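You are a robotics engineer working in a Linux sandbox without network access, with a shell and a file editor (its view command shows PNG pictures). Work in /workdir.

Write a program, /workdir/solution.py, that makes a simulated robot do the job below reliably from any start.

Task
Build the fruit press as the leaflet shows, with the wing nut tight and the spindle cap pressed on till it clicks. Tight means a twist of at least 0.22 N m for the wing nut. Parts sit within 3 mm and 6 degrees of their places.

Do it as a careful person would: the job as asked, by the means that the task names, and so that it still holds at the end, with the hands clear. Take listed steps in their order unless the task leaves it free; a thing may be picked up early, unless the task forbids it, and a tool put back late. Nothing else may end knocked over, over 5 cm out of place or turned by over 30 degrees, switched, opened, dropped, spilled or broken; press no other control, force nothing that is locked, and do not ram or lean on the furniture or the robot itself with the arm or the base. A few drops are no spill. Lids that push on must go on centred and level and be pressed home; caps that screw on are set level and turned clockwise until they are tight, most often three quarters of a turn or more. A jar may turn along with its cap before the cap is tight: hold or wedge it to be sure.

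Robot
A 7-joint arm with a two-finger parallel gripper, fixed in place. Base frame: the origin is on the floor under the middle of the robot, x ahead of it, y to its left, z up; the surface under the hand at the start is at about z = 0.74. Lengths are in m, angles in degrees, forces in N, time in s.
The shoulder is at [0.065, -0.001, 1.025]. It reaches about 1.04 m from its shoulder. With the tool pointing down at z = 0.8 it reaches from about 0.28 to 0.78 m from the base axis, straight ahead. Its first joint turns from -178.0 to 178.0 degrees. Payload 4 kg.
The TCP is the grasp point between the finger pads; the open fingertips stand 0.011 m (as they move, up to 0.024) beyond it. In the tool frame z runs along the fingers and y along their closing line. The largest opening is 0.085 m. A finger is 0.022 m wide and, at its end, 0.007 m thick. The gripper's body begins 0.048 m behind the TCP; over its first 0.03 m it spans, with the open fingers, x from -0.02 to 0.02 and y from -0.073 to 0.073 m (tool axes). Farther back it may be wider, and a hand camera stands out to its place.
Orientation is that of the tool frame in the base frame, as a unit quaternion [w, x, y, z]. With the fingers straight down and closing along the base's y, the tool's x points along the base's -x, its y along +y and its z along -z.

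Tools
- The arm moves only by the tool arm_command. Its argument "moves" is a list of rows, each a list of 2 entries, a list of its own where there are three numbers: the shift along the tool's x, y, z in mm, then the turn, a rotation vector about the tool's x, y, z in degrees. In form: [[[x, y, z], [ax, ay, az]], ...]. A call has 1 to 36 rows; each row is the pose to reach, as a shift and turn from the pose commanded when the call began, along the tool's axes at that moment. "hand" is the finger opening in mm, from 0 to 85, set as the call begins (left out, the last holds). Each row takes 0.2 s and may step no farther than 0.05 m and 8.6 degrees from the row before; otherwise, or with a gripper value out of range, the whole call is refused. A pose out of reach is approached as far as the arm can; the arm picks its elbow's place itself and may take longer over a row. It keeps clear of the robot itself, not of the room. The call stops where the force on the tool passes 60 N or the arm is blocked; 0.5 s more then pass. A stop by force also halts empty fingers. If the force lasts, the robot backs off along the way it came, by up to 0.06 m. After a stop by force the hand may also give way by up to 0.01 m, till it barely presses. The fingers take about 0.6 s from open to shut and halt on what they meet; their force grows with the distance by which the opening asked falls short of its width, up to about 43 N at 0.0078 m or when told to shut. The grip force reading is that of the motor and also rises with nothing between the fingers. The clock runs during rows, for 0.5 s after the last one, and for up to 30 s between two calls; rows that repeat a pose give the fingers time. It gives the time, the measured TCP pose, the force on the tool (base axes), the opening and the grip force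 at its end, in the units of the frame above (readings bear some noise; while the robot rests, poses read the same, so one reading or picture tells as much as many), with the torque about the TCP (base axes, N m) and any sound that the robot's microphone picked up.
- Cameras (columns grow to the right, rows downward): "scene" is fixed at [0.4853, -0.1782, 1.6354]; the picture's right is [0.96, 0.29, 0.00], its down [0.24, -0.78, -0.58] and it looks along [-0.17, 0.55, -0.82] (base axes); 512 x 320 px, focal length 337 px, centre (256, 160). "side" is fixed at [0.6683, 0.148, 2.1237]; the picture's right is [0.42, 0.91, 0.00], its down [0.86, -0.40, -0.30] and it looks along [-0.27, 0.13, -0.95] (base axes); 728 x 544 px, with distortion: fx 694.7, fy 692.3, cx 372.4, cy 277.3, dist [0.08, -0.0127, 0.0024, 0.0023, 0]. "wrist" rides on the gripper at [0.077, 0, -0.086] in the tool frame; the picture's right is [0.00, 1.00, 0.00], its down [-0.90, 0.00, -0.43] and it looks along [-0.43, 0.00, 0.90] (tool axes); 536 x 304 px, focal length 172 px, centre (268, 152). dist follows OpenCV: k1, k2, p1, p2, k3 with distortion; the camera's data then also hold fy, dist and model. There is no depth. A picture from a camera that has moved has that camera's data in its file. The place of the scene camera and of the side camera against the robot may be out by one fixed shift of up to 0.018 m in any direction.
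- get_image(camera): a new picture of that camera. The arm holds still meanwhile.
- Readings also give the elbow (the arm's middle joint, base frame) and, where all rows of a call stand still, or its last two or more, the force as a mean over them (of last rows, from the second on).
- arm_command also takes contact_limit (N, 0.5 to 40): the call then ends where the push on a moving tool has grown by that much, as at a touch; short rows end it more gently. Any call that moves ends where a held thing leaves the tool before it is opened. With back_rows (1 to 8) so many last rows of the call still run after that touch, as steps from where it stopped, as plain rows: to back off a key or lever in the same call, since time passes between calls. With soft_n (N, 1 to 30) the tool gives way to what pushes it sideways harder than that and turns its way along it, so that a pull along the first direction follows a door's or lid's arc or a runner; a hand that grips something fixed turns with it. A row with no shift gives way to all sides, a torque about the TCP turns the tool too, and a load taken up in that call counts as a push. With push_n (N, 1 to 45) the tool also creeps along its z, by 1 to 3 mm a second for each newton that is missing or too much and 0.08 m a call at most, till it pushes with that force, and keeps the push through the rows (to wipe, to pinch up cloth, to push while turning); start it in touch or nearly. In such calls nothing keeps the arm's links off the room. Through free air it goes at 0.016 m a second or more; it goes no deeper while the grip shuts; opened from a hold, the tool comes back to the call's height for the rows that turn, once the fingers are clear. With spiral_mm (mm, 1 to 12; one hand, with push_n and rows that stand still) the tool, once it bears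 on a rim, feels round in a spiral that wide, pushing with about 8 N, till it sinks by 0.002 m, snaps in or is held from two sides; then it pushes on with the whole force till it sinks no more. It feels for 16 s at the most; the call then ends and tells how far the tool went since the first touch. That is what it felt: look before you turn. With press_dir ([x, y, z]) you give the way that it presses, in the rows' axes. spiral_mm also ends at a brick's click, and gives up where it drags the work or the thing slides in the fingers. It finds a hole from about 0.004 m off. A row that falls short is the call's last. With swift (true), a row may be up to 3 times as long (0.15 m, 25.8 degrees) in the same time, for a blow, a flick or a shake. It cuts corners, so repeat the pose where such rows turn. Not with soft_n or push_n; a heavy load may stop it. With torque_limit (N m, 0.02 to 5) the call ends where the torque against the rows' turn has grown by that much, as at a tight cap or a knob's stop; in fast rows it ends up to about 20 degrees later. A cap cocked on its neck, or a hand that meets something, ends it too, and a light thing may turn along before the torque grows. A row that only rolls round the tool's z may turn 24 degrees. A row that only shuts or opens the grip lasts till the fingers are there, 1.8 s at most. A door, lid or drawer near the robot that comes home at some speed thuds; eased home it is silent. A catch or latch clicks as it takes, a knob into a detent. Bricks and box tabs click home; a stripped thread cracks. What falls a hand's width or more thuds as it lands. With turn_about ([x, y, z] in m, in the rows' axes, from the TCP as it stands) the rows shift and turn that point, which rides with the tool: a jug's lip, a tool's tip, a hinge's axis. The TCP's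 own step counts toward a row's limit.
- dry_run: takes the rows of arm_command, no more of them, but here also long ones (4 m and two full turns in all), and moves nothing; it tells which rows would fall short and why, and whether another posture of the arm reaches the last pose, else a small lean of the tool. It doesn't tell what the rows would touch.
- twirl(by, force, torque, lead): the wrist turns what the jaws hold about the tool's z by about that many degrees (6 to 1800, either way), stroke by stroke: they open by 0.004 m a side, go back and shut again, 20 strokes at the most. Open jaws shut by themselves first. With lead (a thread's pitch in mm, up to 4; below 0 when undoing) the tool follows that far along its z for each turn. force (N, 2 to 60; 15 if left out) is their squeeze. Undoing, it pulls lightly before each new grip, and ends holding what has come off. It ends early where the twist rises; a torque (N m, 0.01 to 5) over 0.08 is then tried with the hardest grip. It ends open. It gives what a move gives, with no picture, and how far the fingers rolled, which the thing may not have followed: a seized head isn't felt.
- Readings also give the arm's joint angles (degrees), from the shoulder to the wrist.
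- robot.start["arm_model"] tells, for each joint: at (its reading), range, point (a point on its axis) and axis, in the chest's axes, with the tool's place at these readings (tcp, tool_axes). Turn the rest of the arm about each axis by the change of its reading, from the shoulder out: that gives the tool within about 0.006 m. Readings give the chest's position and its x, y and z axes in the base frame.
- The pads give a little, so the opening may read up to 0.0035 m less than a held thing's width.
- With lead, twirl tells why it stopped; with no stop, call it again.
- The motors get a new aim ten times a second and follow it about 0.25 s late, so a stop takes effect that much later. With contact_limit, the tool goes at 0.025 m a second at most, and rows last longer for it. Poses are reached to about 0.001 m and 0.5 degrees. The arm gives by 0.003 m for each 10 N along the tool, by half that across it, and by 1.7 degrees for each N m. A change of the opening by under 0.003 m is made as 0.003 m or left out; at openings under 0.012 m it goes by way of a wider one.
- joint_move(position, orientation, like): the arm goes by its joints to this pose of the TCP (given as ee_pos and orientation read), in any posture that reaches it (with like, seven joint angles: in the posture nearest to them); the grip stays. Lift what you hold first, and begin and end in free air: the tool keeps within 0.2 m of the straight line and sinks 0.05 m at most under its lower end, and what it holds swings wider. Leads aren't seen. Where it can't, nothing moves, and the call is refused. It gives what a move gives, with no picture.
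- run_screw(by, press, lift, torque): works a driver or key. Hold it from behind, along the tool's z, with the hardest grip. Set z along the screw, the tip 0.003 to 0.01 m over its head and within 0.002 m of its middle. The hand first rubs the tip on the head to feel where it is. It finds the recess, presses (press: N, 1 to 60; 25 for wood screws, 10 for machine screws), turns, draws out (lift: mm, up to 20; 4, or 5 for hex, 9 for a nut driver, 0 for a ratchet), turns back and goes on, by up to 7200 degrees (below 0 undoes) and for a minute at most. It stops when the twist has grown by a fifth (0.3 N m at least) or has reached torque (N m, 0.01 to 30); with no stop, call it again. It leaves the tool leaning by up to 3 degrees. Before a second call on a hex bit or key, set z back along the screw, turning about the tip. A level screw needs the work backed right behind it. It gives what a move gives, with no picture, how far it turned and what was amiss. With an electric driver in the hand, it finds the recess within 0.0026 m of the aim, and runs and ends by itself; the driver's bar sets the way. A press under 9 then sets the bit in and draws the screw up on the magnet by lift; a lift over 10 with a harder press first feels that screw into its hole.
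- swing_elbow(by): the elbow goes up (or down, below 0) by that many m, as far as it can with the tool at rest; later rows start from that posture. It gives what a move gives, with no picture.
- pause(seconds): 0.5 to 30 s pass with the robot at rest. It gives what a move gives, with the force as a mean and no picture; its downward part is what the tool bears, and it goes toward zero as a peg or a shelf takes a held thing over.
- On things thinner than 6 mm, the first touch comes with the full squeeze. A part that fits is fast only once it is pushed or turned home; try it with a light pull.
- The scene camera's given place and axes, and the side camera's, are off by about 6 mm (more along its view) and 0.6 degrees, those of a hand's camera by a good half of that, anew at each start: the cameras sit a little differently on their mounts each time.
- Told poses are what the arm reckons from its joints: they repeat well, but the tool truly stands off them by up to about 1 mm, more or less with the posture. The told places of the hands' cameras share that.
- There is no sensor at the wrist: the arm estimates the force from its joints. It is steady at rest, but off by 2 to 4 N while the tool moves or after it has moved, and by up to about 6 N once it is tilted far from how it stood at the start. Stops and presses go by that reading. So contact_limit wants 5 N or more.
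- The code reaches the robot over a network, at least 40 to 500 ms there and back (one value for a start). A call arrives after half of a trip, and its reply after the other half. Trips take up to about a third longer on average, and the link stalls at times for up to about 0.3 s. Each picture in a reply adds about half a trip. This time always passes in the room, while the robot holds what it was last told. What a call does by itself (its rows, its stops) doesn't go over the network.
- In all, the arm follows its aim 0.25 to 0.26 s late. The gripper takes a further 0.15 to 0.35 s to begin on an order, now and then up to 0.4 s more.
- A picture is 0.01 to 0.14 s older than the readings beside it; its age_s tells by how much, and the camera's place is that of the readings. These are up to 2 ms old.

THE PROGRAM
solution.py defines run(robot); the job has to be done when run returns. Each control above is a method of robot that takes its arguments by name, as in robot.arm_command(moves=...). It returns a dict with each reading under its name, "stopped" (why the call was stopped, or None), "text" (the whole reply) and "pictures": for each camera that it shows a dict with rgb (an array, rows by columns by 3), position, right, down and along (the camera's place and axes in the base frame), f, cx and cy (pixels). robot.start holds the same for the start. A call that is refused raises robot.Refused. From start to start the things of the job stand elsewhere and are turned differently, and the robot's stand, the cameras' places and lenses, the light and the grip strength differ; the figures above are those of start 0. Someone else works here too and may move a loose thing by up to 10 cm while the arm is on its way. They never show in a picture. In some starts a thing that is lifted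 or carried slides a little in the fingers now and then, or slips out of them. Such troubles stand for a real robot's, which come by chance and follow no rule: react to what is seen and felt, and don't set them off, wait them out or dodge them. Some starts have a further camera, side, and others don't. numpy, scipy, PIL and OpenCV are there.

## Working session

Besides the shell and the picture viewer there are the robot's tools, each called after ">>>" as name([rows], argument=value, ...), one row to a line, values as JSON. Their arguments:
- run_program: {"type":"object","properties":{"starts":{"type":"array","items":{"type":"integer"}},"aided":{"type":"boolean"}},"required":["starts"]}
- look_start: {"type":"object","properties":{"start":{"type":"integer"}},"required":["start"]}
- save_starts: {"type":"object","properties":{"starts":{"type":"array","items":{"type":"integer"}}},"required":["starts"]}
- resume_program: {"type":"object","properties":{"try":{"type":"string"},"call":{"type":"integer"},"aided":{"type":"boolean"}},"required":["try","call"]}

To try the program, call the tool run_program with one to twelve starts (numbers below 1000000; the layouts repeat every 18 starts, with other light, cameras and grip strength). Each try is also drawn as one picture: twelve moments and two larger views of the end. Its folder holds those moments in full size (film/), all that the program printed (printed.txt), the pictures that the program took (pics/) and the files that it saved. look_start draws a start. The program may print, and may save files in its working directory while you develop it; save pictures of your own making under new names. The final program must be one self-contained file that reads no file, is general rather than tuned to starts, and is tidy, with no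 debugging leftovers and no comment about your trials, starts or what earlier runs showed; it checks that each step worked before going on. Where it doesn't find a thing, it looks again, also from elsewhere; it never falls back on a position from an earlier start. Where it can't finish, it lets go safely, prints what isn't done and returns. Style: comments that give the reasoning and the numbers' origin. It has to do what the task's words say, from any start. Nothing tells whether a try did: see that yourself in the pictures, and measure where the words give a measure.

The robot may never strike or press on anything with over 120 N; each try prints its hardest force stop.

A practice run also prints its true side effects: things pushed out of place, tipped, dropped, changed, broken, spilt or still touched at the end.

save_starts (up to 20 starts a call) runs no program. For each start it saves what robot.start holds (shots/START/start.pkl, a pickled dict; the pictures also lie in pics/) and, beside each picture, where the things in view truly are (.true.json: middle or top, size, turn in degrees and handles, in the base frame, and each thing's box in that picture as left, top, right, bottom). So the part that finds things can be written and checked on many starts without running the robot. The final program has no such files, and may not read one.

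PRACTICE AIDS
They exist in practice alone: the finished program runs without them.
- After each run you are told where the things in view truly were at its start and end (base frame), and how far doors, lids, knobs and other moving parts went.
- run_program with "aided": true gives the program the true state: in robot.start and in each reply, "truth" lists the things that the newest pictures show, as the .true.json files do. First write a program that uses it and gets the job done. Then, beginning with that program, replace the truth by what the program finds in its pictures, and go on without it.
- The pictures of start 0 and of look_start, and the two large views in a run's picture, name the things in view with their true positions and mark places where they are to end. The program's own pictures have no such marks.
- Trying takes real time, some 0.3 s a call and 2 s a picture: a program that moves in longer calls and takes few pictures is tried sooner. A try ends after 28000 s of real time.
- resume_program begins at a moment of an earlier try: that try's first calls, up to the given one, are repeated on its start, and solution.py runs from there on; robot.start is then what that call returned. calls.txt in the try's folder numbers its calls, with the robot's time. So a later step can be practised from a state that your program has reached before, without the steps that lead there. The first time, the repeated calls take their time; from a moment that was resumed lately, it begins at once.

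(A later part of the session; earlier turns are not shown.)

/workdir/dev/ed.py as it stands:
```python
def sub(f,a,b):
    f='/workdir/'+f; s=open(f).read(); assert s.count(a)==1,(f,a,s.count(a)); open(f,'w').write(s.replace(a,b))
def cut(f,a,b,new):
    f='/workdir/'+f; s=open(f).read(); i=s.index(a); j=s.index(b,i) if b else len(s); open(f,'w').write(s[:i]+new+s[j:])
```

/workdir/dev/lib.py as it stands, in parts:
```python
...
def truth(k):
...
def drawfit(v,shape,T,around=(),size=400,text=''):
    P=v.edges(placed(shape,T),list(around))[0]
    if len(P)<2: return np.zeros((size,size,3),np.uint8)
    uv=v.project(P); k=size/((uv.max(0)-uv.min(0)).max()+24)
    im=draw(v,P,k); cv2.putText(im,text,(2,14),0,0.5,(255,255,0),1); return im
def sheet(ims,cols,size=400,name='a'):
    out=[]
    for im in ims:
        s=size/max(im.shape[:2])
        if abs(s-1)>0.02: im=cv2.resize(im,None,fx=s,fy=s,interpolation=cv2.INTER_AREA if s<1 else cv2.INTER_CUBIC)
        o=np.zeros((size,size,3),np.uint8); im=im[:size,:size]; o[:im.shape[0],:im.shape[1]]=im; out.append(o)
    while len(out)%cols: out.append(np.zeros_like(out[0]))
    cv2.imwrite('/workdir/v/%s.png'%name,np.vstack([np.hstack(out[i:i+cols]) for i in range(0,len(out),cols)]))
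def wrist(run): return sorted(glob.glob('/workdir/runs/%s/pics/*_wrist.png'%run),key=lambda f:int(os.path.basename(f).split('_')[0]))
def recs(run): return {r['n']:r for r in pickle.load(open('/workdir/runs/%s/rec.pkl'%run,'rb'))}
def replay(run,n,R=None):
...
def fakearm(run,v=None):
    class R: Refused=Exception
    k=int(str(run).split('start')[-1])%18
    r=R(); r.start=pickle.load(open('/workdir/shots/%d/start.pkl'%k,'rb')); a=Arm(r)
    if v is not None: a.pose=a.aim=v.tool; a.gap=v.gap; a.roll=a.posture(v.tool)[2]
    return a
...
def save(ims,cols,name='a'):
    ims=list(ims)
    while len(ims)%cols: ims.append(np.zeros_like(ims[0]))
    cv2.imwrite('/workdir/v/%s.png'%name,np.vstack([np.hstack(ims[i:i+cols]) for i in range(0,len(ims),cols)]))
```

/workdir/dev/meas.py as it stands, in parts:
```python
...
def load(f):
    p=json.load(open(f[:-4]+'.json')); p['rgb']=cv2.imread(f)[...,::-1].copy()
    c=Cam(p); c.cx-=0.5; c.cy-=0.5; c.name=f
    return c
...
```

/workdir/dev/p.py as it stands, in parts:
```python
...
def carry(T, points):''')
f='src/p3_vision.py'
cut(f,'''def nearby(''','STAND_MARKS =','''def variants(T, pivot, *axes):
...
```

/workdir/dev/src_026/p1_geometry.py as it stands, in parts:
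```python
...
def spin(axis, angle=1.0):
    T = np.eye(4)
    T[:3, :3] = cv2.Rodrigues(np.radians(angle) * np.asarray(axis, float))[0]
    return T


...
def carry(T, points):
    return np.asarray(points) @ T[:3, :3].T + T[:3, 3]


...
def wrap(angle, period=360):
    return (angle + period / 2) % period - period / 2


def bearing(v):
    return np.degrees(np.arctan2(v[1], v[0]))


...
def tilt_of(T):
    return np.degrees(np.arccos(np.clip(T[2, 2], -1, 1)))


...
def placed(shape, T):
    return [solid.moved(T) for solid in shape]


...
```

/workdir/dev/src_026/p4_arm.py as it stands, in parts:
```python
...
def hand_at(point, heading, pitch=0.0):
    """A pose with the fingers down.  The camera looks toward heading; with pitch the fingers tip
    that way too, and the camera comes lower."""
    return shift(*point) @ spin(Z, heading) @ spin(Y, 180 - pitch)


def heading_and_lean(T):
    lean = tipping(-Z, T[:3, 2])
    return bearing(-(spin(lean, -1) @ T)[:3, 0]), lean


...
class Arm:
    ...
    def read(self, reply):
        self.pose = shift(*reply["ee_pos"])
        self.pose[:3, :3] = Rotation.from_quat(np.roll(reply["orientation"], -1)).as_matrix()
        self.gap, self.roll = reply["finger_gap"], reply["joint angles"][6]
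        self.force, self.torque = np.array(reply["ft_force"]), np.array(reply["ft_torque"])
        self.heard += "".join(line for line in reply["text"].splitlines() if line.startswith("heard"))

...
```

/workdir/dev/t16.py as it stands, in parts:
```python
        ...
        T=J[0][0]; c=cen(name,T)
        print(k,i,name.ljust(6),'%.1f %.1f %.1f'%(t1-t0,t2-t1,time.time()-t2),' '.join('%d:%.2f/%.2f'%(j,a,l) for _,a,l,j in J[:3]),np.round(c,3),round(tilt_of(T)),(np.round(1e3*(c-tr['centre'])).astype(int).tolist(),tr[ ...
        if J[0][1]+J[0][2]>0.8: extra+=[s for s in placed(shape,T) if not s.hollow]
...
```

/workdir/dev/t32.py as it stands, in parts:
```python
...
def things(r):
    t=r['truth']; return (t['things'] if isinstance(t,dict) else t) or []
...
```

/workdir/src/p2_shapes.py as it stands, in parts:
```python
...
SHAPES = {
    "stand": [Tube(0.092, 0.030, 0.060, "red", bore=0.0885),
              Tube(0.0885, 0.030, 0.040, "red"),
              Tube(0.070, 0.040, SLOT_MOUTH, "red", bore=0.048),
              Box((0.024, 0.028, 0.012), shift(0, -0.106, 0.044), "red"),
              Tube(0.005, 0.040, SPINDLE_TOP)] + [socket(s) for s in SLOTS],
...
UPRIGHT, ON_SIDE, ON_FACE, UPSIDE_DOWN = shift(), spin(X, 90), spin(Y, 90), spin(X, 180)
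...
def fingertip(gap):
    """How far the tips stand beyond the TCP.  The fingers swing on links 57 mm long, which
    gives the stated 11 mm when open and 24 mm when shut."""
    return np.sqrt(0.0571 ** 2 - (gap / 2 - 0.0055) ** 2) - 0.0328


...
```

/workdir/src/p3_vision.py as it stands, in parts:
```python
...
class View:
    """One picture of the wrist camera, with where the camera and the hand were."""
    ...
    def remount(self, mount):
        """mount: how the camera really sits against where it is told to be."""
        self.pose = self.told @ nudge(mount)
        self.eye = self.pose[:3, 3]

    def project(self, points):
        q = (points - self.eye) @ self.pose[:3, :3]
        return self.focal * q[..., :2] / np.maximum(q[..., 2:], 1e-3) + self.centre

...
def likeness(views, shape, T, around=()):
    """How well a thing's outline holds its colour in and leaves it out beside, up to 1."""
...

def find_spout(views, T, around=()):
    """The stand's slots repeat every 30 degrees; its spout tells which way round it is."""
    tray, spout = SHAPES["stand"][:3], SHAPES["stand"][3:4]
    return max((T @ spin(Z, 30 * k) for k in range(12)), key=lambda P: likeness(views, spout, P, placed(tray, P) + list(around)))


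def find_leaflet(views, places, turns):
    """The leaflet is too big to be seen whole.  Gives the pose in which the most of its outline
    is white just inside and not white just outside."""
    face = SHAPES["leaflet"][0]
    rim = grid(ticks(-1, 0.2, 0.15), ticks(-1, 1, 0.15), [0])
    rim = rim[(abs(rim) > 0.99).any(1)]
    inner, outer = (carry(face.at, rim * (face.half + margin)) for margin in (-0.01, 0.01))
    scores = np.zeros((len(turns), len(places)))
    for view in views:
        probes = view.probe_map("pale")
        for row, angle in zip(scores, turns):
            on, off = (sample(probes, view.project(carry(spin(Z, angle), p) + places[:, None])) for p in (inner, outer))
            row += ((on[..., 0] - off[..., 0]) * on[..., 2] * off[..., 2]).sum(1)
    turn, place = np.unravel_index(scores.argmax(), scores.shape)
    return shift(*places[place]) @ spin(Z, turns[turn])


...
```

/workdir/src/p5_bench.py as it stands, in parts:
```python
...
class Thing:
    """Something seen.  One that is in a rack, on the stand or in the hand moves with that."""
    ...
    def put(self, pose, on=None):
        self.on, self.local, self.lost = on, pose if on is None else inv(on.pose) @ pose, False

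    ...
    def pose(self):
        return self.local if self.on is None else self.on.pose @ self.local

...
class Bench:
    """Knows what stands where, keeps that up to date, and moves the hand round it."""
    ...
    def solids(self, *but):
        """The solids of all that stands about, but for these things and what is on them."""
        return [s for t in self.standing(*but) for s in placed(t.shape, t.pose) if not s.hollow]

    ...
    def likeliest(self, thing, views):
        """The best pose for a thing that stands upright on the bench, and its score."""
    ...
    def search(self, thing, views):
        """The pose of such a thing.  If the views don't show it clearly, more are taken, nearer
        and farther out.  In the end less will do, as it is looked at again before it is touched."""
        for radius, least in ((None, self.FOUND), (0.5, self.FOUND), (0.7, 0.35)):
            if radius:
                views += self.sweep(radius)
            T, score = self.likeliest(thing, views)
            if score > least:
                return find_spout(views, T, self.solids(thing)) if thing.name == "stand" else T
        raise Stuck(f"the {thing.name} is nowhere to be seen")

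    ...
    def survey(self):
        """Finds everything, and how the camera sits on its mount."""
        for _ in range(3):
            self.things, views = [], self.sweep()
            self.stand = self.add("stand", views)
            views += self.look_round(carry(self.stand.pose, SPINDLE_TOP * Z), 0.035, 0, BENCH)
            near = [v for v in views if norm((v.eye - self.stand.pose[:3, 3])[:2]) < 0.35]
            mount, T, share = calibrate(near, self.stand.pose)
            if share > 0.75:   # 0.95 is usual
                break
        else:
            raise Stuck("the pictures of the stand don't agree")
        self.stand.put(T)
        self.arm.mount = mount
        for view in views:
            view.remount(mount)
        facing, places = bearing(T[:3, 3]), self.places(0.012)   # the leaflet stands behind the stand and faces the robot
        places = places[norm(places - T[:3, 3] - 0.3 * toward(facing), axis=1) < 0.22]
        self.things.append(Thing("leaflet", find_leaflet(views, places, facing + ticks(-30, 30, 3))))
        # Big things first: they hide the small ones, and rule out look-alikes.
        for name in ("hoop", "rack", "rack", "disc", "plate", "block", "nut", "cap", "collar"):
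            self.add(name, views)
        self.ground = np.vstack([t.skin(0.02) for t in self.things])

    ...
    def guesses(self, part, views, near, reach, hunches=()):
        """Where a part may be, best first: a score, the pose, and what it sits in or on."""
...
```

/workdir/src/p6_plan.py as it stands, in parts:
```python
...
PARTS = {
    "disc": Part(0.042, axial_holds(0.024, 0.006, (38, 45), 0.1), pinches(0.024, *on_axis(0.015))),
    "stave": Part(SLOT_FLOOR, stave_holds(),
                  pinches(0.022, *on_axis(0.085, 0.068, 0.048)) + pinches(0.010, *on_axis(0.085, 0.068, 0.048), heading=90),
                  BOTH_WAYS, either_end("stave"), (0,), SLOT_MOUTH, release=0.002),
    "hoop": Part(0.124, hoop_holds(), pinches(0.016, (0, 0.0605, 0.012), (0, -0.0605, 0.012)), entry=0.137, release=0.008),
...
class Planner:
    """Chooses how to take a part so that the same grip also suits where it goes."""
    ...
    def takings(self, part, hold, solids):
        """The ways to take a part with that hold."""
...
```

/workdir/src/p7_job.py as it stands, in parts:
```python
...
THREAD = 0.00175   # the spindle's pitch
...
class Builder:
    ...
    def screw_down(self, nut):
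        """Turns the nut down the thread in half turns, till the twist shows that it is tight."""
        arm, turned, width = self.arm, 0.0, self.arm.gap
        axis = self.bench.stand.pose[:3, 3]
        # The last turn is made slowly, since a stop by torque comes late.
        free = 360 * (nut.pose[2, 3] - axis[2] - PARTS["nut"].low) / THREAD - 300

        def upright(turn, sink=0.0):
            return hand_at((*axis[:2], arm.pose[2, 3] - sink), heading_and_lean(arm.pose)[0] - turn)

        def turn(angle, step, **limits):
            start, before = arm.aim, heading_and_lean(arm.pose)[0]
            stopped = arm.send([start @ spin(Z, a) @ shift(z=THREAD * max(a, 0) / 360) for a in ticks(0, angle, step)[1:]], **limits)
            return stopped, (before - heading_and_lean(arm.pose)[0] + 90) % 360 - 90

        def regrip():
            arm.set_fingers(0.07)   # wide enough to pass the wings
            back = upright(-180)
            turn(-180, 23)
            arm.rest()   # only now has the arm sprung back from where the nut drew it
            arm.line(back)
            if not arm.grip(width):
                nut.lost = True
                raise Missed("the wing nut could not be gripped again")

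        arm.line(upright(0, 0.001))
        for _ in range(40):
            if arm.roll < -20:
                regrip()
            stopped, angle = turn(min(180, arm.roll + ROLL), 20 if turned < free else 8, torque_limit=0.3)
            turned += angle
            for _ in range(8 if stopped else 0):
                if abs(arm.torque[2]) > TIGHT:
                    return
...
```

```bash
cd /workdir/dev; for s in 100 101 103 104 105 106 107 108 109 110 111; do echo "== $s"; grep -E "torque_limit" ../runs/026_start$s/log.txt | tail -3 | sed -E 's/\{.torque_limit.: 0.3\}//; s/d0\.[0-9]+ //' | cut -c1-150; done; python3 - <<'E'
import pickle
for s in (100,104):
    R=pickle.load(open('/workdir/runs/026_start%d/rec.pkl'%s,'rb'))
    for r in R[-8:]:
        t=r['truth']; t=t['things'] if isinstance(t,dict) else t
        print(s,r['n'],[(x['name'].split()[-1],x['yaw'],x['tilt'],x['foot_top_z']) for x in t if x['name'].split()[-1] in('block','collar','plate')])
E
```

```text
== 100
324 658.4    send 9 None  [0.4337, 0.4442, 0.9454] err [0.3, -0.0, 0.9] 0.7 F [-1.2, -0.5, 0.9] Tz 0.15 gap 0.0259 j6 74/82 j7 -57/-33 j3 54 
329 671.2    send 23 None  [0.4347, 0.4441, 0.9449] err [1.3, -0.1, 0.7] 0.4 F [3.2, 4.4, -1.7] Tz 0.17 gap 0.0259 j6 74/77 j7 -58/-74 j3 -36 
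334 680.5    send 23 None  [0.4336, 0.4446, 0.9448] err [0.2, 0.4, 1.8] 133.8 F [-0.6, 2.9, 0.8] Tz 0.05 gap 0.024 j6 74/86 j7 76/48 j3 -65 ['stopped 
== 101
293 584.4    send 9 None  [0.3465, 0.6076, 0.9484] err [0.1, -0.5, -0.0] 0.5 F [1.7, -1.7, -0.6] Tz 0.07 gap 0.0239 j6 92/96 j7 -152/-141 j3 43 
298 595.4    send 9 None  [0.3467, 0.6079, 0.9477] err [0.3, -0.2, -0.1] 0.1 F [1.8, -1.5, -1.2] Tz 0.05 gap 0.0239 j6 92/95 j7 -152/-142 j3 37 
303 605.3    send 23 None  [0.3465, 0.6084, 0.947] err [0.1, 0.3, 0.8] 129.3 F [-0.9, 0.4, -0.3] Tz -0.35 gap 0.0239 j6 92/93 j7 -22/-28 j3 -26 ['stop
== 103
303 606.8    send 9 None  [0.4635, 0.4663, 0.9474] err [0.3, -0.2, -0.3] 0.8 F [-0.6, -5.8, -1.1] Tz -0.07 gap 0.024 j6 80/92 j7 -137/-111 j3 66 
308 619.8    send 23 None  [0.4633, 0.4659, 0.9466] err [0.1, -0.6, 0.5] 0.3 F [2.3, -1.8, -0.2] Tz -0.17 gap 0.024 j6 80/83 j7 -135/-148 j3 -33 
313 629.5    send 23 None  [0.4624, 0.466, 0.9458] err [-0.8, -0.5, 0.3] 114.8 F [-1.3, -3.5, -0.9] Tz -0.04 gap 0.024 j6 80/88 j7 -20/-42 j3 -56 ['st
== 104
316 640.1    send 9 None  [0.4089, 0.4665, 0.945] err [0.2, -0.7, -0.0] 0.4 F [0.6, -4.2, 0.3] Tz 0.05 gap 0.0239 j6 75/84 j7 -121/-96 j3 58 
321 652.9    send 23 None  [0.4085, 0.4673, 0.945] err [-0.2, 0.1, 0.7] 0.1 F [-0.8, -1.2, 3.5] Tz 0.06 gap 0.0239 j6 74/78 j7 -122/-138 j3 -36 
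326 662.0    send 23 None  [0.4085, 0.4677, 0.9451] err [-0.2, 0.5, 1.5] 141.5 F [-1.2, 1.5, -0.9] Tz -0.28 gap 0.0239 j6 75/88 j7 20/-9 j3 -67 ['stop
== 105
307 630.7    send 9 None  [0.3698, 0.4595, 0.9471] err [0.8, -0.6, -0.0] 0.4 F [1.9, -2.7, 2.0] Tz -0.1 gap 0.026 j6 71/80 j7 -124/-99 j3 55 
312 640.6    send 9 None  [0.3695, 0.4599, 0.9462] err [0.5, -0.2, 0.6] 0.5 F [3.2, -4.3, 0.8] Tz -0.02 gap 0.026 j6 71/78 j7 -123/-99 j3 51 
317 650.4    send 23 None  [0.3692, 0.4597, 0.946] err [0.2, -0.4, 0.7] 147.0 F [1.3, -0.2, 1.9] Tz -0.17 gap 0.0239 j6 71/88 j7 24/-11 j3 -74 ['stopp
== 106
341 839.8    send 9 None  [0.5312, 0.4265, 0.9459] err [-0.2, -0.6, -0.4] 0.4 F [3.3, -0.4, 1.1] Tz 0.09 gap 0.0259 j6 83/91 j7 -115/-95 j3 56 
346 856.2    send 23 None  [0.5312, 0.4265, 0.945] err [-0.2, -0.6, -0.6] 0.2 F [-1.7, -0.6, 1.7] Tz -0.06 gap 0.0252 j6 83/84 j7 -114/-122 j3 -21 
351 867.0    send 23 None  [0.5311, 0.4267, 0.946] err [-0.3, -0.4, 1.9] 162.7 F [-0.9, 1.8, 0.0] Tz -0.24 gap 0.0239 j6 83/90 j7 48/30 j3 -51 ['stopp
== 107
316 674.4    send 9 None  [0.3847, 0.5761, 0.9442] err [0.2, 0.5, -0.5] 0.5 F [3.6, 1.9, -0.1] Tz 0.01 gap 0.0257 j6 88/94 j7 -150/-135 j3 49 
321 683.9    send 23 None  [0.3839, 0.5755, 0.9438] err [-0.6, -0.1, 0.7] 152.7 F [0.1, -0.7, -0.6] Tz -0.16 gap 0.0257 j6 88/91 j7 4/-6 j3 -35 ['stop
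334 703.0    send 23 None  [0.385, 0.5762, 0.944] err [0.5, 0.6, 1.3] 167.9 F [-0.5, 1.9, 1.3] Tz -0.38 gap 0.024 j6 88/95 j7 140/125 j3 -55 ['stopped
== 108
280 600.4    send 9 None  [0.3467, 0.4876, 0.9524] err [0.8, -0.7, 0.8] 0.6 F [2.5, -1.1, -0.7] Tz 0.0 gap 0.0258 j6 74/82 j7 -126/-101 j3 55 
285 610.2    send 9 None  [0.3467, 0.4874, 0.9521] err [0.8, -0.9, 0.6] 0.3 F [3.8, -1.6, 0.3] Tz -0.09 gap 0.0258 j6 74/82 j7 -126/-101 j3 55 
290 621.8    send 23 None  [0.3456, 0.488, 0.9517] err [-0.3, -0.3, 0.5] 62.2 F [-0.1, -0.2, -0.4] Tz -0.28 gap 0.0241 j6 74/82 j7 -64/-88 j3 -53 ['st
== 109
297 706.1    send 9 None  [0.3769, 0.5039, 0.9504] err [-1.2, 0.5, -0.1] 0.3 F [-1.9, -5.8, 1.3] Tz 0.01 gap 0.026 j6 77/88 j7 -74/-48 j3 62 
302 720.5    send 23 None  [0.3765, 0.5038, 0.9495] err [-1.6, 0.4, -0.2] 0.4 F [-1.6, -2.0, -0.9] Tz 0.18 gap 0.0256 j6 77/81 j7 -74/-90 j3 -38 
307 731.4    send 23 None  [0.3773, 0.5036, 0.949] err [-0.8, 0.2, 0.3] 145.9 F [1.4, -2.9, 0.0] Tz 0.01 gap 0.024 j6 78/91 j7 71/44 j3 -67 ['stopped 
== 110
284 610.4    send 9 None  [0.4447, 0.527, 0.9483] err [0.3, -1.0, 0.6] 0.8 F [-0.7, -4.4, 0.4] Tz 0.12 gap 0.0261 j6 87/93 j7 -134/-119 j3 50 
289 624.2    send 23 None  [0.4446, 0.527, 0.9477] err [0.2, -1.0, 0.6] 0.6 F [2.1, -0.7, 3.2] Tz 0.2 gap 0.0261 j6 87/88 j7 -135/-140 j3 -15 
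294 634.7    send 23 None  [0.445, 0.5282, 0.9478] err [0.6, 0.2, 1.8] 137.4 F [0.5, 0.8, -0.8] Tz -0.22 gap 0.0241 j6 87/91 j7 3/-9 j3 -39 ['stopped 
== 111
313 762.6    send 9 None  [0.4189, 0.5236, 0.9498] err [-0.8, -0.4, 0.4] 0.1 F [-4.2, -0.8, 0.4] Tz -0.08 gap 0.0261 j6 84/91 j7 -143/-123 j3 55 
318 773.4    send 23 None  [0.4191, 0.5238, 0.95] err [-0.6, -0.2, 0.8] 134.3 F [-1.0, 1.1, -0.1] Tz -0.26 gap 0.0261 j6 84/89 j7 -7/-23 j3 -46 ['stop
331 796.0    send 23 None  [0.4196, 0.5238, 0.9496] err [-0.1, -0.2, 0.6] 178.5 F [-0.6, -0.8, 0.7] Tz -0.47 gap 0.0241 j6 83/95 j7 140/117 j3 -68 ['s
100 251 [('plate', 26.0, 0, [0.806, 0.891]), ('block', -50.0, 0, [0.891, 0.911]), ('collar', 64.0, 0, [0.911, 0.921])]
100 256 [('plate', 26.0, 0, [0.806, 0.891]), ('block', -50.0, 0, [0.891, 0.911]), ('collar', 64.0, 0, [0.911, 0.921])]
100 262 [('plate', 26.0, 0, [0.806, 0.891]), ('block', -50.0, 0, [0.891, 0.911]), ('collar', 64.0, 0, [0.911, 0.921])]
100 267 [('plate', 26.0, 0, [0.806, 0.891]), ('block', -50.0, 0, [0.891, 0.911]), ('collar', 64.0, 0, [0.911, 0.921])]
100 339 [('plate', 17.0, 0, [0.806, 0.891]), ('block', -61.0, 0, [0.891, 0.911]), ('collar', 35.0, 0, [0.911, 0.921])]
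100 341 [('plate', 17.0, 0, [0.806, 0.891]), ('block', -61.0, 0, [0.891, 0.911]), ('collar', 35.0, 0, [0.911, 0.921])]
100 346 [('plate', 17.0, 0, [0.806, 0.891]), ('block', -61.0, 0, [0.891, 0.911]), ('collar', 35.0, 0, [0.911, 0.921])]
100 356 [('plate', 17.0, 0, [0.806, 0.891]), ('block', -61.0, 0, [0.891, 0.911]), ('collar', 35.0, 0, [0.911, 0.921])]
104 251 [('plate', -117.0, 0, [0.806, 0.891]), ('block', 12.0, 0, [0.891, 0.911]), ('collar', 145.0, 0, [0.965, 0.975])]
104 256 [('plate', -117.0, 0, [0.806, 0.891]), ('block', 12.0, 0, [0.891, 0.911]), ('collar', 146.0, 0, [0.911, 0.921])]
104 258 [('plate', -117.0, 0, [0.806, 0.891]), ('block', 12.0, 0, [0.891, 0.911]), ('collar', 146.0, 0, [0.911, 0.921])]
104 263 [('plate', -117.0, 0, [0.806, 0.891]), ('block', 12.0, 0, [0.891, 0.911]), ('collar', 146.0, 0, [0.911, 0.921])]
104 335 [('plate', -124.0, 0, [0.806, 0.891]), ('block', 2.0, 0, [0.891, 0.911]), ('collar', 134.0, 0, [0.911, 0.921])]
104 337 [('plate', -124.0, 0, [0.806, 0.891]), ('block', 2.0, 0, [0.891, 0.911]), ('collar', 134.0, 0, [0.911, 0.921])]
104 342 [('plate', -124.0, 0, [0.806, 0.891]), ('block', 2.0, 0, [0.891, 0.911]), ('collar', 134.0, 0, [0.911, 0.921])]
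104 352 [('plate', -124.0, 0, [0.806, 0.891]), ('block', 2.0, 0, [0.891, 0.911]), ('collar', 134.0, 0, [0.911, 0.921])]
```

```bash
cd /workdir/dev; cat > t40.py <<'E'
# spout scores: sweep views only, and with the close views
from lib import *
for run in sys.argv[1:]:
    R=recs(run); ns=sorted(R); k=int(run.split('start')[-1])
    vs=[replay(run,n,R) for n in ns[:10]]; b=vs[-1][1]; vs=[v for v,_ in vs]
    T=b.stand.pose; tr=truth(k)['stand'][0]; T=T@spin(Z,30*round(wrap(bearing(tr[:3,0])-bearing(T[:3,0]))/30))
    tray, spout = SHAPES["stand"][:3], SHAPES["stand"][3:4]; out=[]
    for V in (vs[:5],vs[5:9],vs[:9]):
        s=np.array([likeness(V,spout,P,placed(tray,P)) for P in (T@spin(Z,30*k) for k in range(12))]); out.append('%.2f/%.2f'%(s[0],s[1:].max()))
    print(run,*out)
E
python3 t40.py $(ls ../runs | grep -E "^02[456]")
```

```text
024_start0 0.65/0.19 0.72/0.01 0.71/0.04
024_start10 0.76/0.10 0.77/0.01 0.78/0.03
024_start12 0.77/0.01 0.63/0.01 0.68/0.01
024_start14 0.57/0.12 0.72/0.01 0.69/0.04
024_start15 0.59/0.09 0.71/0.01 0.69/0.03
024_start17 0.63/0.05 0.74/0.01 0.72/0.01
024_start3 0.69/0.01 0.58/0.01 0.61/0.01Traceback (most recent call last):
  File "/workdir/dev/t40.py", line 6, in <module>
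    T=b.stand.pose; tr=truth(k)['stand'][0]; T=T@spin(Z,30*round(wrap(bearing(tr[:3,0])-bearing(T[:3,0]))/30))
      ^^^^^^^^^^^^
AttributeError: 'NoneType' object has no attribute 'pose'
```

```bash
cd /workdir/dev; sed -i 's/vs=\[replay(run,n,R) for n in ns\[:10\]\]; b=vs\[-1\]\[1\]; vs=\[v for v,_ in vs\]/i=next(i for i,n in enumerate(ns) if len(R[n]["things"])>20); vs=[replay(run,n,R) for n in ns[i-9:i+1]]; b=vs[-1][1]; vs=[v for v,_ in vs]/' t40.py; python3 t40.py $(ls ../runs | grep -E "^026")
```

```text
026_start100 0.78/0.07 0.80/0.01 0.80/0.02
026_start101 0.54/0.01 0.75/0.01 0.70/0.01
026_start102 0.79/0.00 0.72/0.01 0.75/0.00
026_start103 0.61/0.07 0.49/0.01 0.53/0.02
026_start104 0.45/0.13 0.44/0.01 0.45/0.04
026_start105 0.68/0.12 0.78/0.01 0.77/0.04
026_start106 0.83/0.00 0.57/0.01 0.65/0.01
026_start107 0.68/0.07 0.67/0.00 0.68/0.01
026_start108 0.57/0.19 0.64/0.01 0.63/0.04
026_start109 0.77/0.03 0.77/0.01 0.78/0.01
026_start110 0.68/0.03 0.39/0.01 0.49/0.01
026_start111 0.73/0.01 0.69/0.01 0.71/0.01
```

```bash
cd /workdir/dev; cat > t41.py <<'E'
from lib import *
for run in sys.argv[1:]:
    R=recs(run); ns=sorted(R); fs=wrist(run)[-len(R):]; k=int(run.split('start')[-1])
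    def view(i):
        p=json.load(open(fs[i][:-4]+'.json')); p['rgb']=cv2.imread(fs[i])[...,::-1].copy(); r=R[ns[i]]
        return View(p,r['tool'],r['gap'],np.zeros(6))
    V=[view(i) for i in range(5)]; b=Bench(fakearm(run)); t=Thing('stand',UPRIGHT); b.things=[t]
    T,sc=b.likeliest(t,V); tr=truth(k)['stand'][0]
    tray, spout = SHAPES["stand"][:3], SHAPES["stand"][3:4]
    s=np.array([likeness(V,spout,P,placed(tray,P)) for P in (T@spin(Z,30*k) for k in range(12))])
    print(run,'%.2f'%sc,(1e3*(T-tr)[:2,3]).round(1),'turn err %.1f'%wrap(bearing(T[:3,0])-bearing(tr[:3,0]),30),np.sort(s)[-2:].round(2),'%.0f'%wrap(bearing(find_spout(V,T)[:3,0])-bearing(tr[:3,0])))
E
python3 t41.py $(ls ../runs | grep -E "^026")
```

```text
026_start100 0.68 [ 0.8 -3.4] turn err -0.3 [0.1 0.8] -0
026_start101 0.65 [ 0.  -0.3] turn err 0.5 [0.03 0.5 ] 1
026_start102 0.67 [ 1.9 -2.5] turn err -0.4 [0.01 0.79] -0
026_start103 0.71 [0.9 1.2] turn err -8.2 [0.   0.13] -8
026_start104 0.68 [0.4 3.4] turn err 7.7 [0.03 0.11] 68
026_start105 0.63 [-2.9 -0.5] turn err -8.9 [0.01 0.17] -9
026_start106 0.56 [2.1 4.7] turn err 5.2 [0.07 0.48] 5
026_start107 0.64 [-4.6  1.1] turn err 1.1 [0.1  0.65] 1
026_start108 0.66 [2.3 2.7] turn err 0.9 [0.17 0.5 ] 1
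026_start109 0.66 [-3.9 -1. ] turn err 0.4 [0.04 0.72] 0
026_start110 0.74 [0.6 0.5] turn err -0.3 [0.03 0.66] -0
026_start111 0.57 [ 3.5 -0.8] turn err -1.9 [0.04 0.56] -2
```

```bash
cd /workdir/dev; python3 - <<'E'
from ed import *
p3,p5,p7='src/p3_vision.py','src/p5_bench.py','src/p7_job.py'
cut(p3,'def find_spout(','def find_leaflet(','''def find_spout(views, T, step, around=()):
    """The stand's slots repeat every 30 degrees and are faint from afar.  Its spout tells how it
    is turned; that is tried in steps from the pose T."""
    tray, spout = placed(SHAPES["stand"][:3], T), SHAPES["stand"][3:4]
    return max((T @ spin(Z, a) for a in range(0, 360, step)), key=lambda P: likeness(views, spout, P, tray + list(around)))


''')
sub(p5,'find_spout(views, T, self.solids(thing))','find_spout(views, T, 3, self.solids(thing))')
sub(p5,'''        self.stand.put(T)
        self.arm.mount = mount
        for view in views:
            view.remount(mount)
''','''        self.arm.mount = mount
        for view in views:
            view.remount(mount)
        self.stand.put(find_spout(views, T, 30))
''')
sub('dev/t41.py','find_spout(V,T)','find_spout(V,T,3)')
E
time python3 t41.py $(ls ../runs | grep -E "^026") | cut -c1-100;  grep -h "follow nut\|held nut\|lowered nut" ../runs/026_start10[0478]/log.txt | cut -c1-140; awk '$1>=263 && $1<=280' ../runs/026_start104/log.txt | cut -c1-180
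```

```text
026_start100 0.68 [ 0.8 -3.4] turn err -0.3 [0.1 0.8] -0
026_start101 0.65 [ 0.  -0.3] turn err 0.5 [0.03 0.5 ] 1
026_start102 0.67 [ 1.9 -2.5] turn err -0.4 [0.01 0.79] -0
026_start103 0.71 [0.9 1.2] turn err -8.2 [0.   0.13] 1
026_start104 0.68 [0.4 3.4] turn err 7.7 [0.03 0.11] -1
026_start105 0.63 [-2.9 -0.5] turn err -8.9 [0.01 0.17] 0
026_start106 0.56 [2.1 4.7] turn err 5.2 [0.07 0.48] 2
026_start107 0.64 [-4.6  1.1] turn err 1.1 [0.1  0.65] 1
026_start108 0.66 [2.3 2.7] turn err 0.9 [0.17 0.5 ] 1
026_start109 0.66 [-3.9 -1. ] turn err 0.4 [0.04 0.72] 0
026_start110 0.74 [0.6 0.5] turn err -0.3 [0.03 0.66] -0
026_start111 0.57 [ 3.5 -0.8] turn err -1.9 [0.04 0.56] -2
251 518.2  follow nut True share (0.6, 0.71) ([-0.6, 0.1, 0.0], [0.0, 0.0, 0.6]) [0.3232 0.3252 0.7534] 
256 526.8  held nut 0.55 ([-0.0, 0.2, 0.2], [0.0, 0.2, -0.1]) [0.5792 0.1552 0.7639] 0.3 
257 528.2  lowered nut short 0.5
262 533.7  follow nut True share (0.42, 0.61) ([0.3, -0.1, 0.0], [0.0, 0.0, -0.7]) [0.5794 0.1556 0.7534] 
267 543.6  held nut 0.53 ([0.2, 0.1, 0.5], [0.0, -1.3, -0.1]) [0.4323 0.4439 0.9771] 1.5 
268 546.3  lowered nut short 1.0
339 685.6  follow nut True share 0.5 ([-0.0, -0.2, 0.2], [0.1, 0.1, 152.2]) [0.4333 0.4447 0.9344] 
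258 523.2  follow nut True share (0.59, 0.46) ([0.1, 0.4, 0.0], [0.0, 0.0, -0.6]) [0.3143 0.2367 0.7534] 
263 532.6  held nut 0.67 ([0.1, 0.2, 0.7], [-0.1, -0.3, 0.1]) [0.4089 0.4675 0.9794] 0.1 
264 535.3  lowered nut short 1.1
335 671.8  follow nut True share 0.69 ([0.3, 0.3, 0.4], [0.0, -0.0, 148.4]) [0.409  0.4672 0.9349] 
227 470.4  follow nut True share (0.82, 0.62) ([-0.4, 0.1, 0.0], [0.0, 0.0, 0.1]) [0.2942 0.2737 0.7534] 
251 525.4  follow nut True share (0.61, 0.59) ([-1.1, -0.4, 0.0], [0.0, 0.0, -0.1]) [0.2938 0.2726 0.7534] 
256 535.4  held nut 0.51 ([-1.9, 0.4, 1.6], [-0.0, 11.6, -0.2]) [0.3833 0.5744 0.9813] 12.0 
258 536.9  held nut 0.49 ([-0.1, -0.1, -0.0], [0.0, -0.4, -0.1]) [0.3849 0.5763 0.9783] 8.8 
259 540.1  lowered nut short 1.3
343 713.5  follow nut True share 0.46 ([-0.3, -0.5, 0.1], [-0.0, -0.0, 143.1]) [0.3839 0.5761 0.9346] 
222 476.5  follow nut True share (0.57, 0.6) ([0.1, -0.3, 0.0], [0.0, 0.0, -0.0]) [0.3003 0.2584 0.7534] 
227 486.8  held nut 0.59 ([0.1, -0.4, 0.9], [-0.0, -0.4, -0.1]) [0.3458 0.4892 0.9796] 0.5 
228 489.9  lowered nut short 1.2
300 634.0  follow nut True share 0.4 ([0.3, 0.4, 0.3], [0.0, -0.1, 144.2]) [0.3465 0.4878 0.9347] 
263 532.6  held nut 0.67 ([0.1, 0.2, 0.7], [-0.1, -0.3, 0.1]) [0.4089 0.4675 0.9794] 0.1 
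263 532.6  follow stand True share 0.6 ([0.4, -0.0, 0.0], [-0.0, -0.0, 0.2]) [0.4088 0.4673 0.8475] ([0.399, 0.458, 0.847], -48.0, 0, [0.74, 0.955])
264 535.3    send 8 None {'contact_limit': 9} [0.4084, 0.4669, 0.9571] err [-0.2, -0.3, 4.1] 0.2 F [-1.2, -1.5, 7.6] Tz -0.07 gap 0.026 d0.630 j6 76/77 j7 63/55 j3 -19 
264 535.3  lowered nut short 1.1
265 536.1    send 1 None  [0.4084, 0.4669, 0.9571] err [-0.3, -0.3, 1.0] 0.1 F [-0.6, -0.6, 3.6] Tz -0.05 gap 0.026 d0.631 j6 76/77 j7 63/55 j3 -19 
266 541.1    send 9 None {'torque_limit': 0.3} [0.4084, 0.4676, 0.956] err [-0.3, 0.4, 0.8] 0.2 F [-0.8, -0.3, 3.0] Tz 0.02 gap 0.026 d0.631 j6 76/90 j7 -117/-87 j3 69 
267 542.5    send 1 0.07  [0.4083, 0.4673, 0.9543] err [-0.4, 0.1, -0.9] 0.1 F [-1.3, -0.3, 0.6] Tz 0.11 gap 0.0699 d0.630 j6 76/90 j7 -117/-88 j3 69 
268 545.4    send 8 None  [0.4093, 0.4672, 0.9551] err [0.6, -0.0, -0.1] 0.7 F [-1.8, -0.9, 0.5] Tz -0.05 gap 0.0699 d0.631 j6 76/90 j7 63/35 j3 -67 
269 546.1    send 1 None  [0.4081, 0.4671, 0.954] err [-0.6, -0.1, -0.3] 0.8 F [-1.2, -1.0, 0.7] Tz 0.12 gap 0.0699 d0.631 j6 76/89 j7 62/34 j3 -67 
270 547.5    send 1 0  [0.4084, 0.4673, 0.9538] err [-0.3, 0.1, -0.5] 0.8 F [0.3, 0.0, 0.4] Tz 0.1 gap 0.026 d0.630 j6 76/89 j7 62/34 j3 -67 
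271 550.3    send 9 None {'torque_limit': 0.3} [0.4087, 0.4671, 0.9531] err [0.0, -0.1, -0.3] 0.8 F [2.3, -1.3, 1.1] Tz -0.01 gap 0.026 d0.629 j6 76/87 j7 -118/-90 j3 64 
272 551.7    send 1 0.07  [0.4073, 0.4672, 0.9532] err [-1.4, -0.0, -0.2] 0.4 F [-0.6, -0.6, 1.1] Tz 0.01 gap 0.0703 d0.629 j6 76/87 j7 -118/-90 j3 63 
273 554.7    send 8 None  [0.408, 0.467, 0.9533] err [-0.7, -0.2, -0.1] 0.4 F [-1.3, 0.3, 0.7] Tz 0.05 gap 0.0703 d0.628 j6 75/91 j7 63/31 j3 -73 
274 555.6    send 1 None  [0.4086, 0.4669, 0.9528] err [-0.1, -0.3, -0.4] 0.3 F [-1.2, 0.7, -0.1] Tz 0.05 gap 0.0703 d0.630 j6 76/92 j7 63/32 j3 -73 
275 557.0    send 1 0  [0.4085, 0.4668, 0.9529] err [-0.2, -0.4, -0.3] 0.3 F [-1.6, 0.5, 0.0] Tz 0.04 gap 0.026 d0.630 j6 76/92 j7 63/32 j3 -73 
276 559.8    send 9 None {'torque_limit': 0.3} [0.4084, 0.4674, 0.952] err [-0.3, 0.2, -0.3] 0.3 F [-0.1, -3.0, 0.3] Tz -0.11 gap 0.026 d0.629 j6 76/85 j7 -117/-92 j3 58 
277 561.4    send 1 0.07  [0.4083, 0.4668, 0.9519] err [-0.4, -0.4, -0.4] 0.3 F [-1.4, -0.2, 0.1] Tz -0.19 gap 0.0699 d0.630 j6 76/85 j7 -117/-92 j3 58 
278 564.4    send 8 None  [0.4083, 0.4673, 0.952] err [-0.4, 0.1, -0.3] 0.1 F [-2.5, 0.0, 0.0] Tz 0.15 gap 0.0699 d0.629 j6 76/91 j7 63/32 j3 -72 
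279 565.2    send 1 None  [0.4094, 0.4672, 0.9518] err [0.7, -0.0, -0.1] 0.3 F [-2.8, 0.1, -0.1] Tz 0.09 gap 0.0699 d0.630 j6 76/91 j7 63/32 j3 -72 
280 566.5    send 1 0  [0.4088, 0.4669, 0.9517] err [0.1, -0.3, -0.2] 0.3 F [-4.4, -1.0, -0.1] Tz 0.05 gap 0.026 d0.630 j6 76/91 j7 63/32 j3 -72 
real	0m35.595s
user	0m33.839s
sys	0m1.361s
```

```bash
cd /workdir/dev; python3 - <<'E'
from ed import *
p7='src/p7_job.py'
sub(p7,'''        arm, turned, width = self.arm, 0.0, self.arm.gap
        axis = self.bench.stand.pose[:3, 3]
        # The last turn is made slowly, since a stop by torque comes late.
        free = 360 * (nut.pose[2, 3] - axis[2] - PARTS["nut"].low) / THREAD - 300

        def upright(turn, sink=0.0):
            return hand_at((*axis[:2], arm.pose[2, 3] - sink), heading_and_lean(arm.pose)[0] - turn)
''','''        arm, turned, width, top = self.arm, 0.0, self.arm.gap, self.arm.pose[2, 3]
        x, y, collar_top = carry(self.bench.stand.pose, PARTS["nut"].low * Z)
        # The last turn is made slowly, since a stop by torque comes late.
        free = 360 * (nut.pose[2, 3] - collar_top) / THREAD - 300

        def upright(turn):
            # Fingertips that brushed the collar would turn it, and the block with it.
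            height = max(top - 0.001 - THREAD * turned / 360, collar_top + fingertip(width) + 0.0045)
            return hand_at((x, y, height), heading_and_lean(arm.pose)[0] - turn)
''')
sub(p7,'upright(0, 0.001)','upright(0)')
E
cat > t42.py <<'E'
from lib import *
run='026_start102'; R=recs(run); ims=[]
for n in (247,249,251,253,313,315,317,319):
    v,b=replay(run,n,R); uv=v.project(np.array([0.264,0.48,0.752])).astype(int)
    x0,y0=np.clip(uv-50,0,(436,204)); im=cv2.resize((255*(v.rgb[y0:y0+100,x0:x0+100,::-1]/255.)**0.7).astype(np.uint8),None,fx=3.5,fy=3.5,interpolation=cv2.INTER_CUBIC); ims.append(im)
save(ims,4)
E
python3 t42.py
```

```text
(no output)
```

View /workdir/v/a.png

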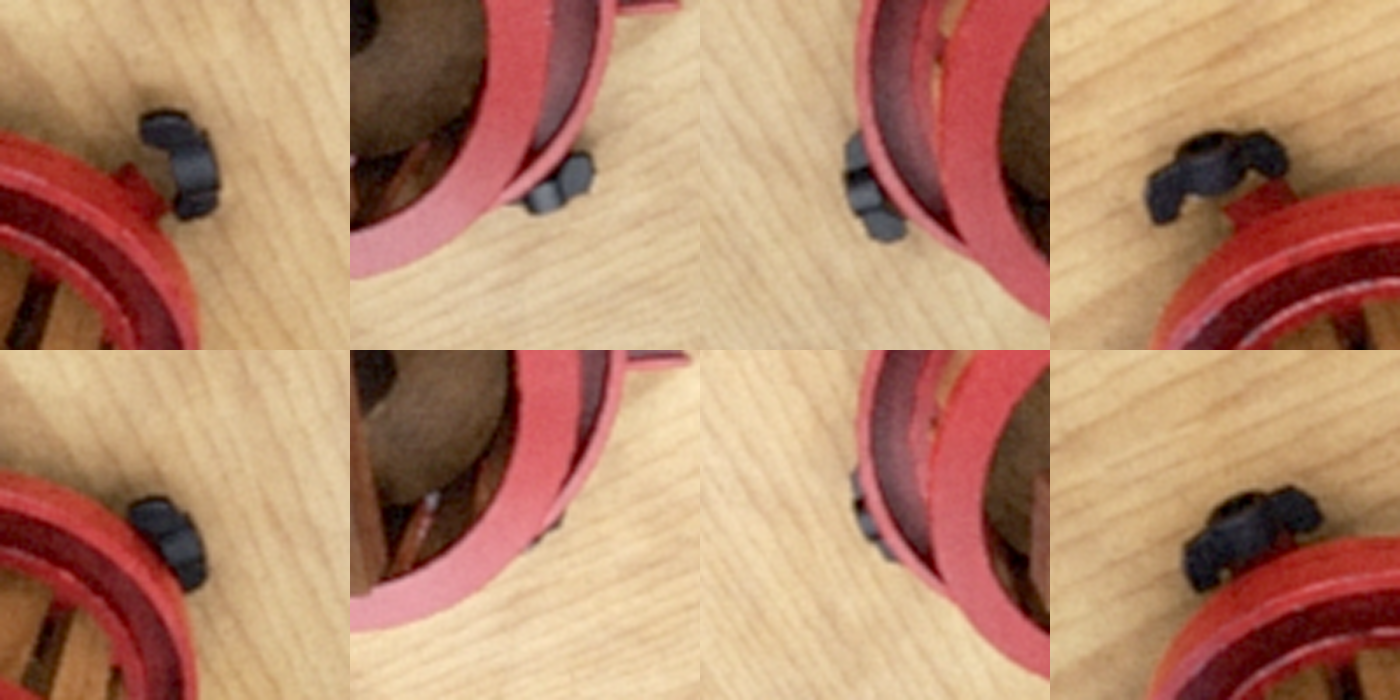

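```bash
cd /workdir/dev; awk '($1>=295 && $1<=303) || ($1>=319 && $1<=325)' ../runs/026_start102/log.txt | cut -c1-200; grep guesses ../runs/026_start102/log.txt | head -6 | cut -c1-200; cat > t43.py <<'E'
from lib import *
run='026_start102'; R=recs(run)
v,b=replay(run,256,R); nut=Thing('nut',UPRIGHT)
vs=[replay(run,n,R)[0] for n in (247,249,251,253)]
J=b.guesses(nut,vs,np.array([0.264,0.474,0.75]),0.09); s,T,h=J[0]; nut.put(T); b.things.append(nut)
print(s,inv(b.stand.pose)@T)
P=Planner(b); solids=b.solids(nut); out=[]
for hold in PARTS['nut'].pinches:
    for pl in P.takings(nut,hold,solids):
        if pl.cost<60: out.append((round(pl.cost,1),hold.width,round(180-tilt_of(nut.pose@pl.same@hold.tool))))
print(sorted(out)[:10])
sheet([drawfit(v,nut.shape,T,b.solids(nut),350) for v in vs],4,350)
E
python3 t43.py
```

```text
295 715.0  guesses 0.09 [289, 291, 293, 295] [0.321 0.566 0.934] [(0.69, [0.265, 0.474, 0.757], 90, None), (0.67, [0.264, 0.474, 0.757], 91, None)] 9s
295 715.0 FIND nut FOUND [0.2646 0.474  0.7566] 90 (None, None)
295 715.0 PLAN nut cost 20.0 pitch 120 w 58 slant 30 [0.265 0.474 0.757] -> bench [0.159 0.453 0.752] tilt 90 1.2s
297 737.6    send 48 0.07  [0.2524, 0.4725, 0.8122] err [0.3, -0.3, -0.2] 0.3 F [-3.0, -0.1, -0.9] Tz -0.09 gap 0.0698 d0.413 j6 28/62 j7 74/64 j3 -51 
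298 737.6  follow nut True share (0.43, 0.57) ([-0.8, -0.1, -4.3], [-1.2, 10.6, -0.1]) [0.2599 0.4725 0.7566] 
299 741.5    send 12 None {'contact_limit': 9} [0.2514, 0.4661, 0.7667] err [-0.4, 0.6, -0.4] 0.3 F [-0.7, 0.5, -0.7] Tz 0.01 gap 0.0698 d0.380 j6 21/58 j7 49/62 j3 -49 
300 743.6    send 1 0  [0.2498, 0.4673, 0.7722] err [-2.0, 1.8, 5.1] 1.0 F [-2.5, -0.9, 8.6] Tz 0.0 gap 0.0407 d0.377 j6 21/57 j7 47/62 j3 -50 
301 745.7    send 1 0.07  [0.25, 0.4674, 0.7723] err [-1.8, 1.9, 5.2] 1.0 F [-0.4, 0.1, 0.2] Tz -0.04 gap 0.0706 d0.377 j6 21/57 j7 47/62 j3 -50 
302 747.3    send 4 None  [0.2478, 0.4689, 0.8126] err [-0.1, -0.2, 0.2] 0.4 F [-1.4, 0.0, -2.2] Tz -0.21 gap 0.0706 d0.385 j6 21/57 j7 69/69 j3 -52 
302 747.3 TROUBLE Missed the nut could not be gripped
303 748.8    send 1 0.0766  [0.2478, 0.469, 0.8127] err [-0.1, -0.1, 0.3] 0.4 F [-1.4, 0.0, -2.3] Tz -0.22 gap 0.0763 d0.385 j6 21/57 j7 69/69 j3 -52 
303 748.8 FIND nut ... [0.2599 0.4725 0.7566] 90 
319 792.7  guesses 0.09 [313, 315, 317, 319] [0.264 0.488 0.752] [(0.62, [0.264, 0.488, 0.752], 90, None), (0.62, [0.264, 0.488, 0.752], 88, None)] 8s
319 792.7 FIND nut FOUND [0.2637 0.4884 0.752 ] 90 (None, None)
319 792.7 PLAN nut cost 26.5 pitch 110 w 58 slant 20 [0.264 0.488 0.752] -> bench [0.159 0.453 0.752] tilt 90 1.0s
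320 805.3    send 9 0.07  [0.2577, 0.4817, 0.8034] err [-0.6, 0.1, 0.6] 0.2 F [-0.1, 0.0, -1.3] Tz 0.07 gap 0.0706 d0.426 j6 15/50 j7 135/92 j3 -59 
321 805.3  follow nut True share (0.41, 0.48) ([-3.2, 0.0, 0.9], [0.0, 13.6, 0.0]) [0.2641 0.4888 0.752 ] 
322 807.6    send 10 None {'contact_limit': 9} [0.2597, 0.4777, 0.8021] err [-0.7, -3.2, 37.1] 0.5 F [-2.2, -0.2, 0.1] Tz -0.25 gap 0.0706 d0.417 j6 11/46 j7 170/106 j3 -60 ['stopped in row 4: the for
323 808.7    send 1 0.07  [0.26, 0.4777, 0.8017] err [0.3, 0.0, -0.4] 0.1 F [-1.6, 0.9, -0.8] Tz -0.2 gap 0.0706 d0.417 j6 11/46 j7 171/106 j3 -60 
324 810.5    send 4 None  [0.2597, 0.4785, 0.8395] err [0.1, 0.8, -0.4] 0.0 F [-0.9, 0.8, -1.1] Tz -0.2 gap 0.0706 d0.425 j6 17/48 j7 173/112 j3 -64 
324 810.5 TROUBLE Missed the nut could not be gripped
325 811.8    send 1 0.0766  [0.2598, 0.4784, 0.8392] err [0.2, 0.7, -0.7] 0.2 F [-0.9, 0.8, -1.1] Tz -0.19 gap 0.077 d0.425 j6 17/48 j7 173/112 j3 -64 
325 811.8 FIND nut ... [0.2641 0.4888 0.752 ] 90 
245 555.9  guesses 0.24 [239, 241, 243, 245] [0.274 0.48  0.74 ] [(0.71, [0.265, 0.474, 0.751], 90, None), (0.71, [0.265, 0.474, 0.751], 91, None)] 10s
253 584.0  guesses 0.09 [247, 249, 251, 253] [0.265 0.474 0.751] [(0.66, [0.264, 0.474, 0.752], 88, None), (0.66, [0.264, 0.474, 0.752], 88, None)] 8s
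262 608.9  guesses 0.24 [256, 258, 260, 262] [0.264 0.474 0.74 ] [(0.59, [0.265, 0.474, 0.752], 88, None), (0.59, [0.264, 0.474, 0.752], 90, None)] 11s
270 637.7  guesses 0.09 [264, 266, 268, 270] [0.265 0.474 0.752] [(0.56, [0.264, 0.474, 0.752], 87, None), (0.56, [0.264, 0.474, 0.752], 87, None)] 8s
279 662.4  guesses 0.24 [273, 275, 277, 279] [0.264 0.474 0.74 ] [(0.51, [0.261, 0.471, 0.753], 0, None), (0.5, [0.261, 0.471, 0.753], 0, None)] 11s
287 691.4  guesses 0.09 [281, 283, 285, 287] [0.261 0.471 0.753] [(0.47, [0.261, 0.472, 0.755], 7, None), (0.45, [0.264, 0.474, 0.752], 89, None)] 8s
0.6593881580978225 [[-0.184  -0.0811  0.9796 -0.1051]
 [ 0.9514  0.2357  0.1982 -0.0599]
 [-0.247   0.9684  0.0338  0.012 ]
 [ 0.      0.      0.      1.    ]]
[(40, 0.007, 76), (40, 0.007, 76), (40, 0.007, 76), (40, 0.007, 76), (40, 0.007, 76), (40, 0.007, 76), (40, 0.007, 76), (40, 0.007, 76), (40, 0.007, 76), (40, 0.007, 76)]
```

View /workdir/v/a.png

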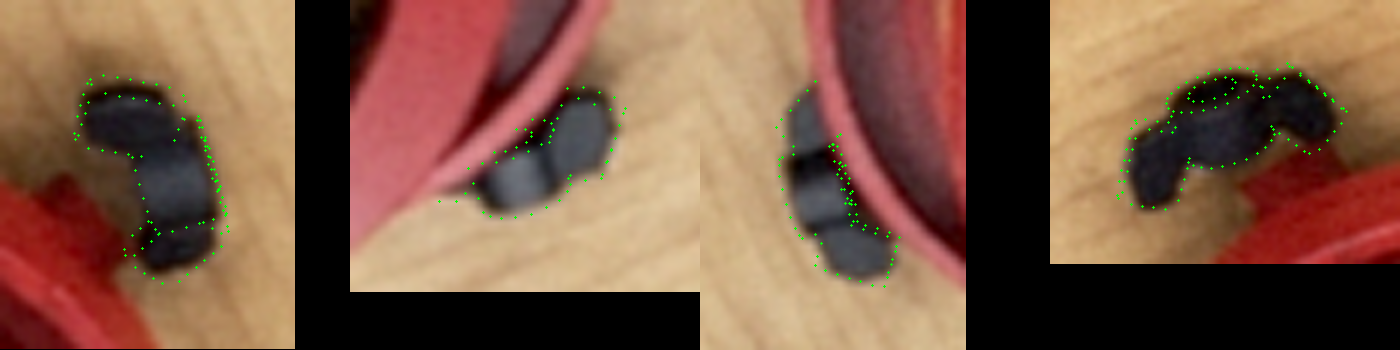

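```bash
cd /workdir/dev; python3 - <<'E'
import glob,re
n=0
for f in sorted(glob.glob('/workdir/runs/0[12]*/log.txt')):
    L=open(f).read().split('\n'); n+=1
    for i,l in enumerate(L):
        if 'TROUBLE Slipped' in l and 'dropped' not in l:
            a=next((k for k in L[i:i+8] if 'FIND' in k),''); b=next((k for k in L[i:] if 'FOUND' in k),'')
            print(f.split('/')[3],l.split()[0],' '.join(a.split()[3:9]),'|',' '.join(b.split()[5:11])[:60])
print(n)
E
```

```text
022_start0 245 nut ... [0.3385 0.4199 0.9573] 0 | [0.3292 0.3719 0.7534] 0 (None, None)
022_start0 365 cap ... [0.4373 0.4242 0.8934] 0 | [0.4261 0.3808 0.75 ] 180 (None,
022_start8 224 collar ... [0.1996 0.5353 0.7747] 0 | [0.2031 0.5391 0.745 ] 0 (None,
023_start3 333 nut ... [0.4833 0.4156 0.9395] 44 | 
024_start0 86 stave ... [0.3484 0.5907 0.8742] 0 | [0.3093 0.637 0.7876] 0 (None, ([0.309,
024_start3 232 collar ... [0.375 0.3999 0.8674] 0 | [0.3646 0.381 0.745 ] 0 (None,
025_start21 1808 stave ... [0.2871 0.434 0.8483] 0 | [0.2953 0.5102 0.745 ] 90 (None,
025_start22 554 stave ... [0.4516 0.48 0.9824] 81 | [0.2607 0.4358 0.7451] 90 (None, ([0.26,
025_start22 935 nut ... [0.3416 0.5158 0.948 ] | [0.4552 0.4467 0.9337] 0 (None, None)
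026_start102 236 nut ... [0.2745 0.4804 0.9242] 0 | [0.2644 0.4739 0.7523] 88 (None, None)
026_start107 217 collar ... [0.3613 0.3913 0.7742] 0 | [0.364 0.3896 0.745 ] 0 (None,
026_start111 230 nut ... [0.5193 0.4411 0.8831] 0 | [0.5485 0.4172 0.7534] 0 (None, None)
76
```

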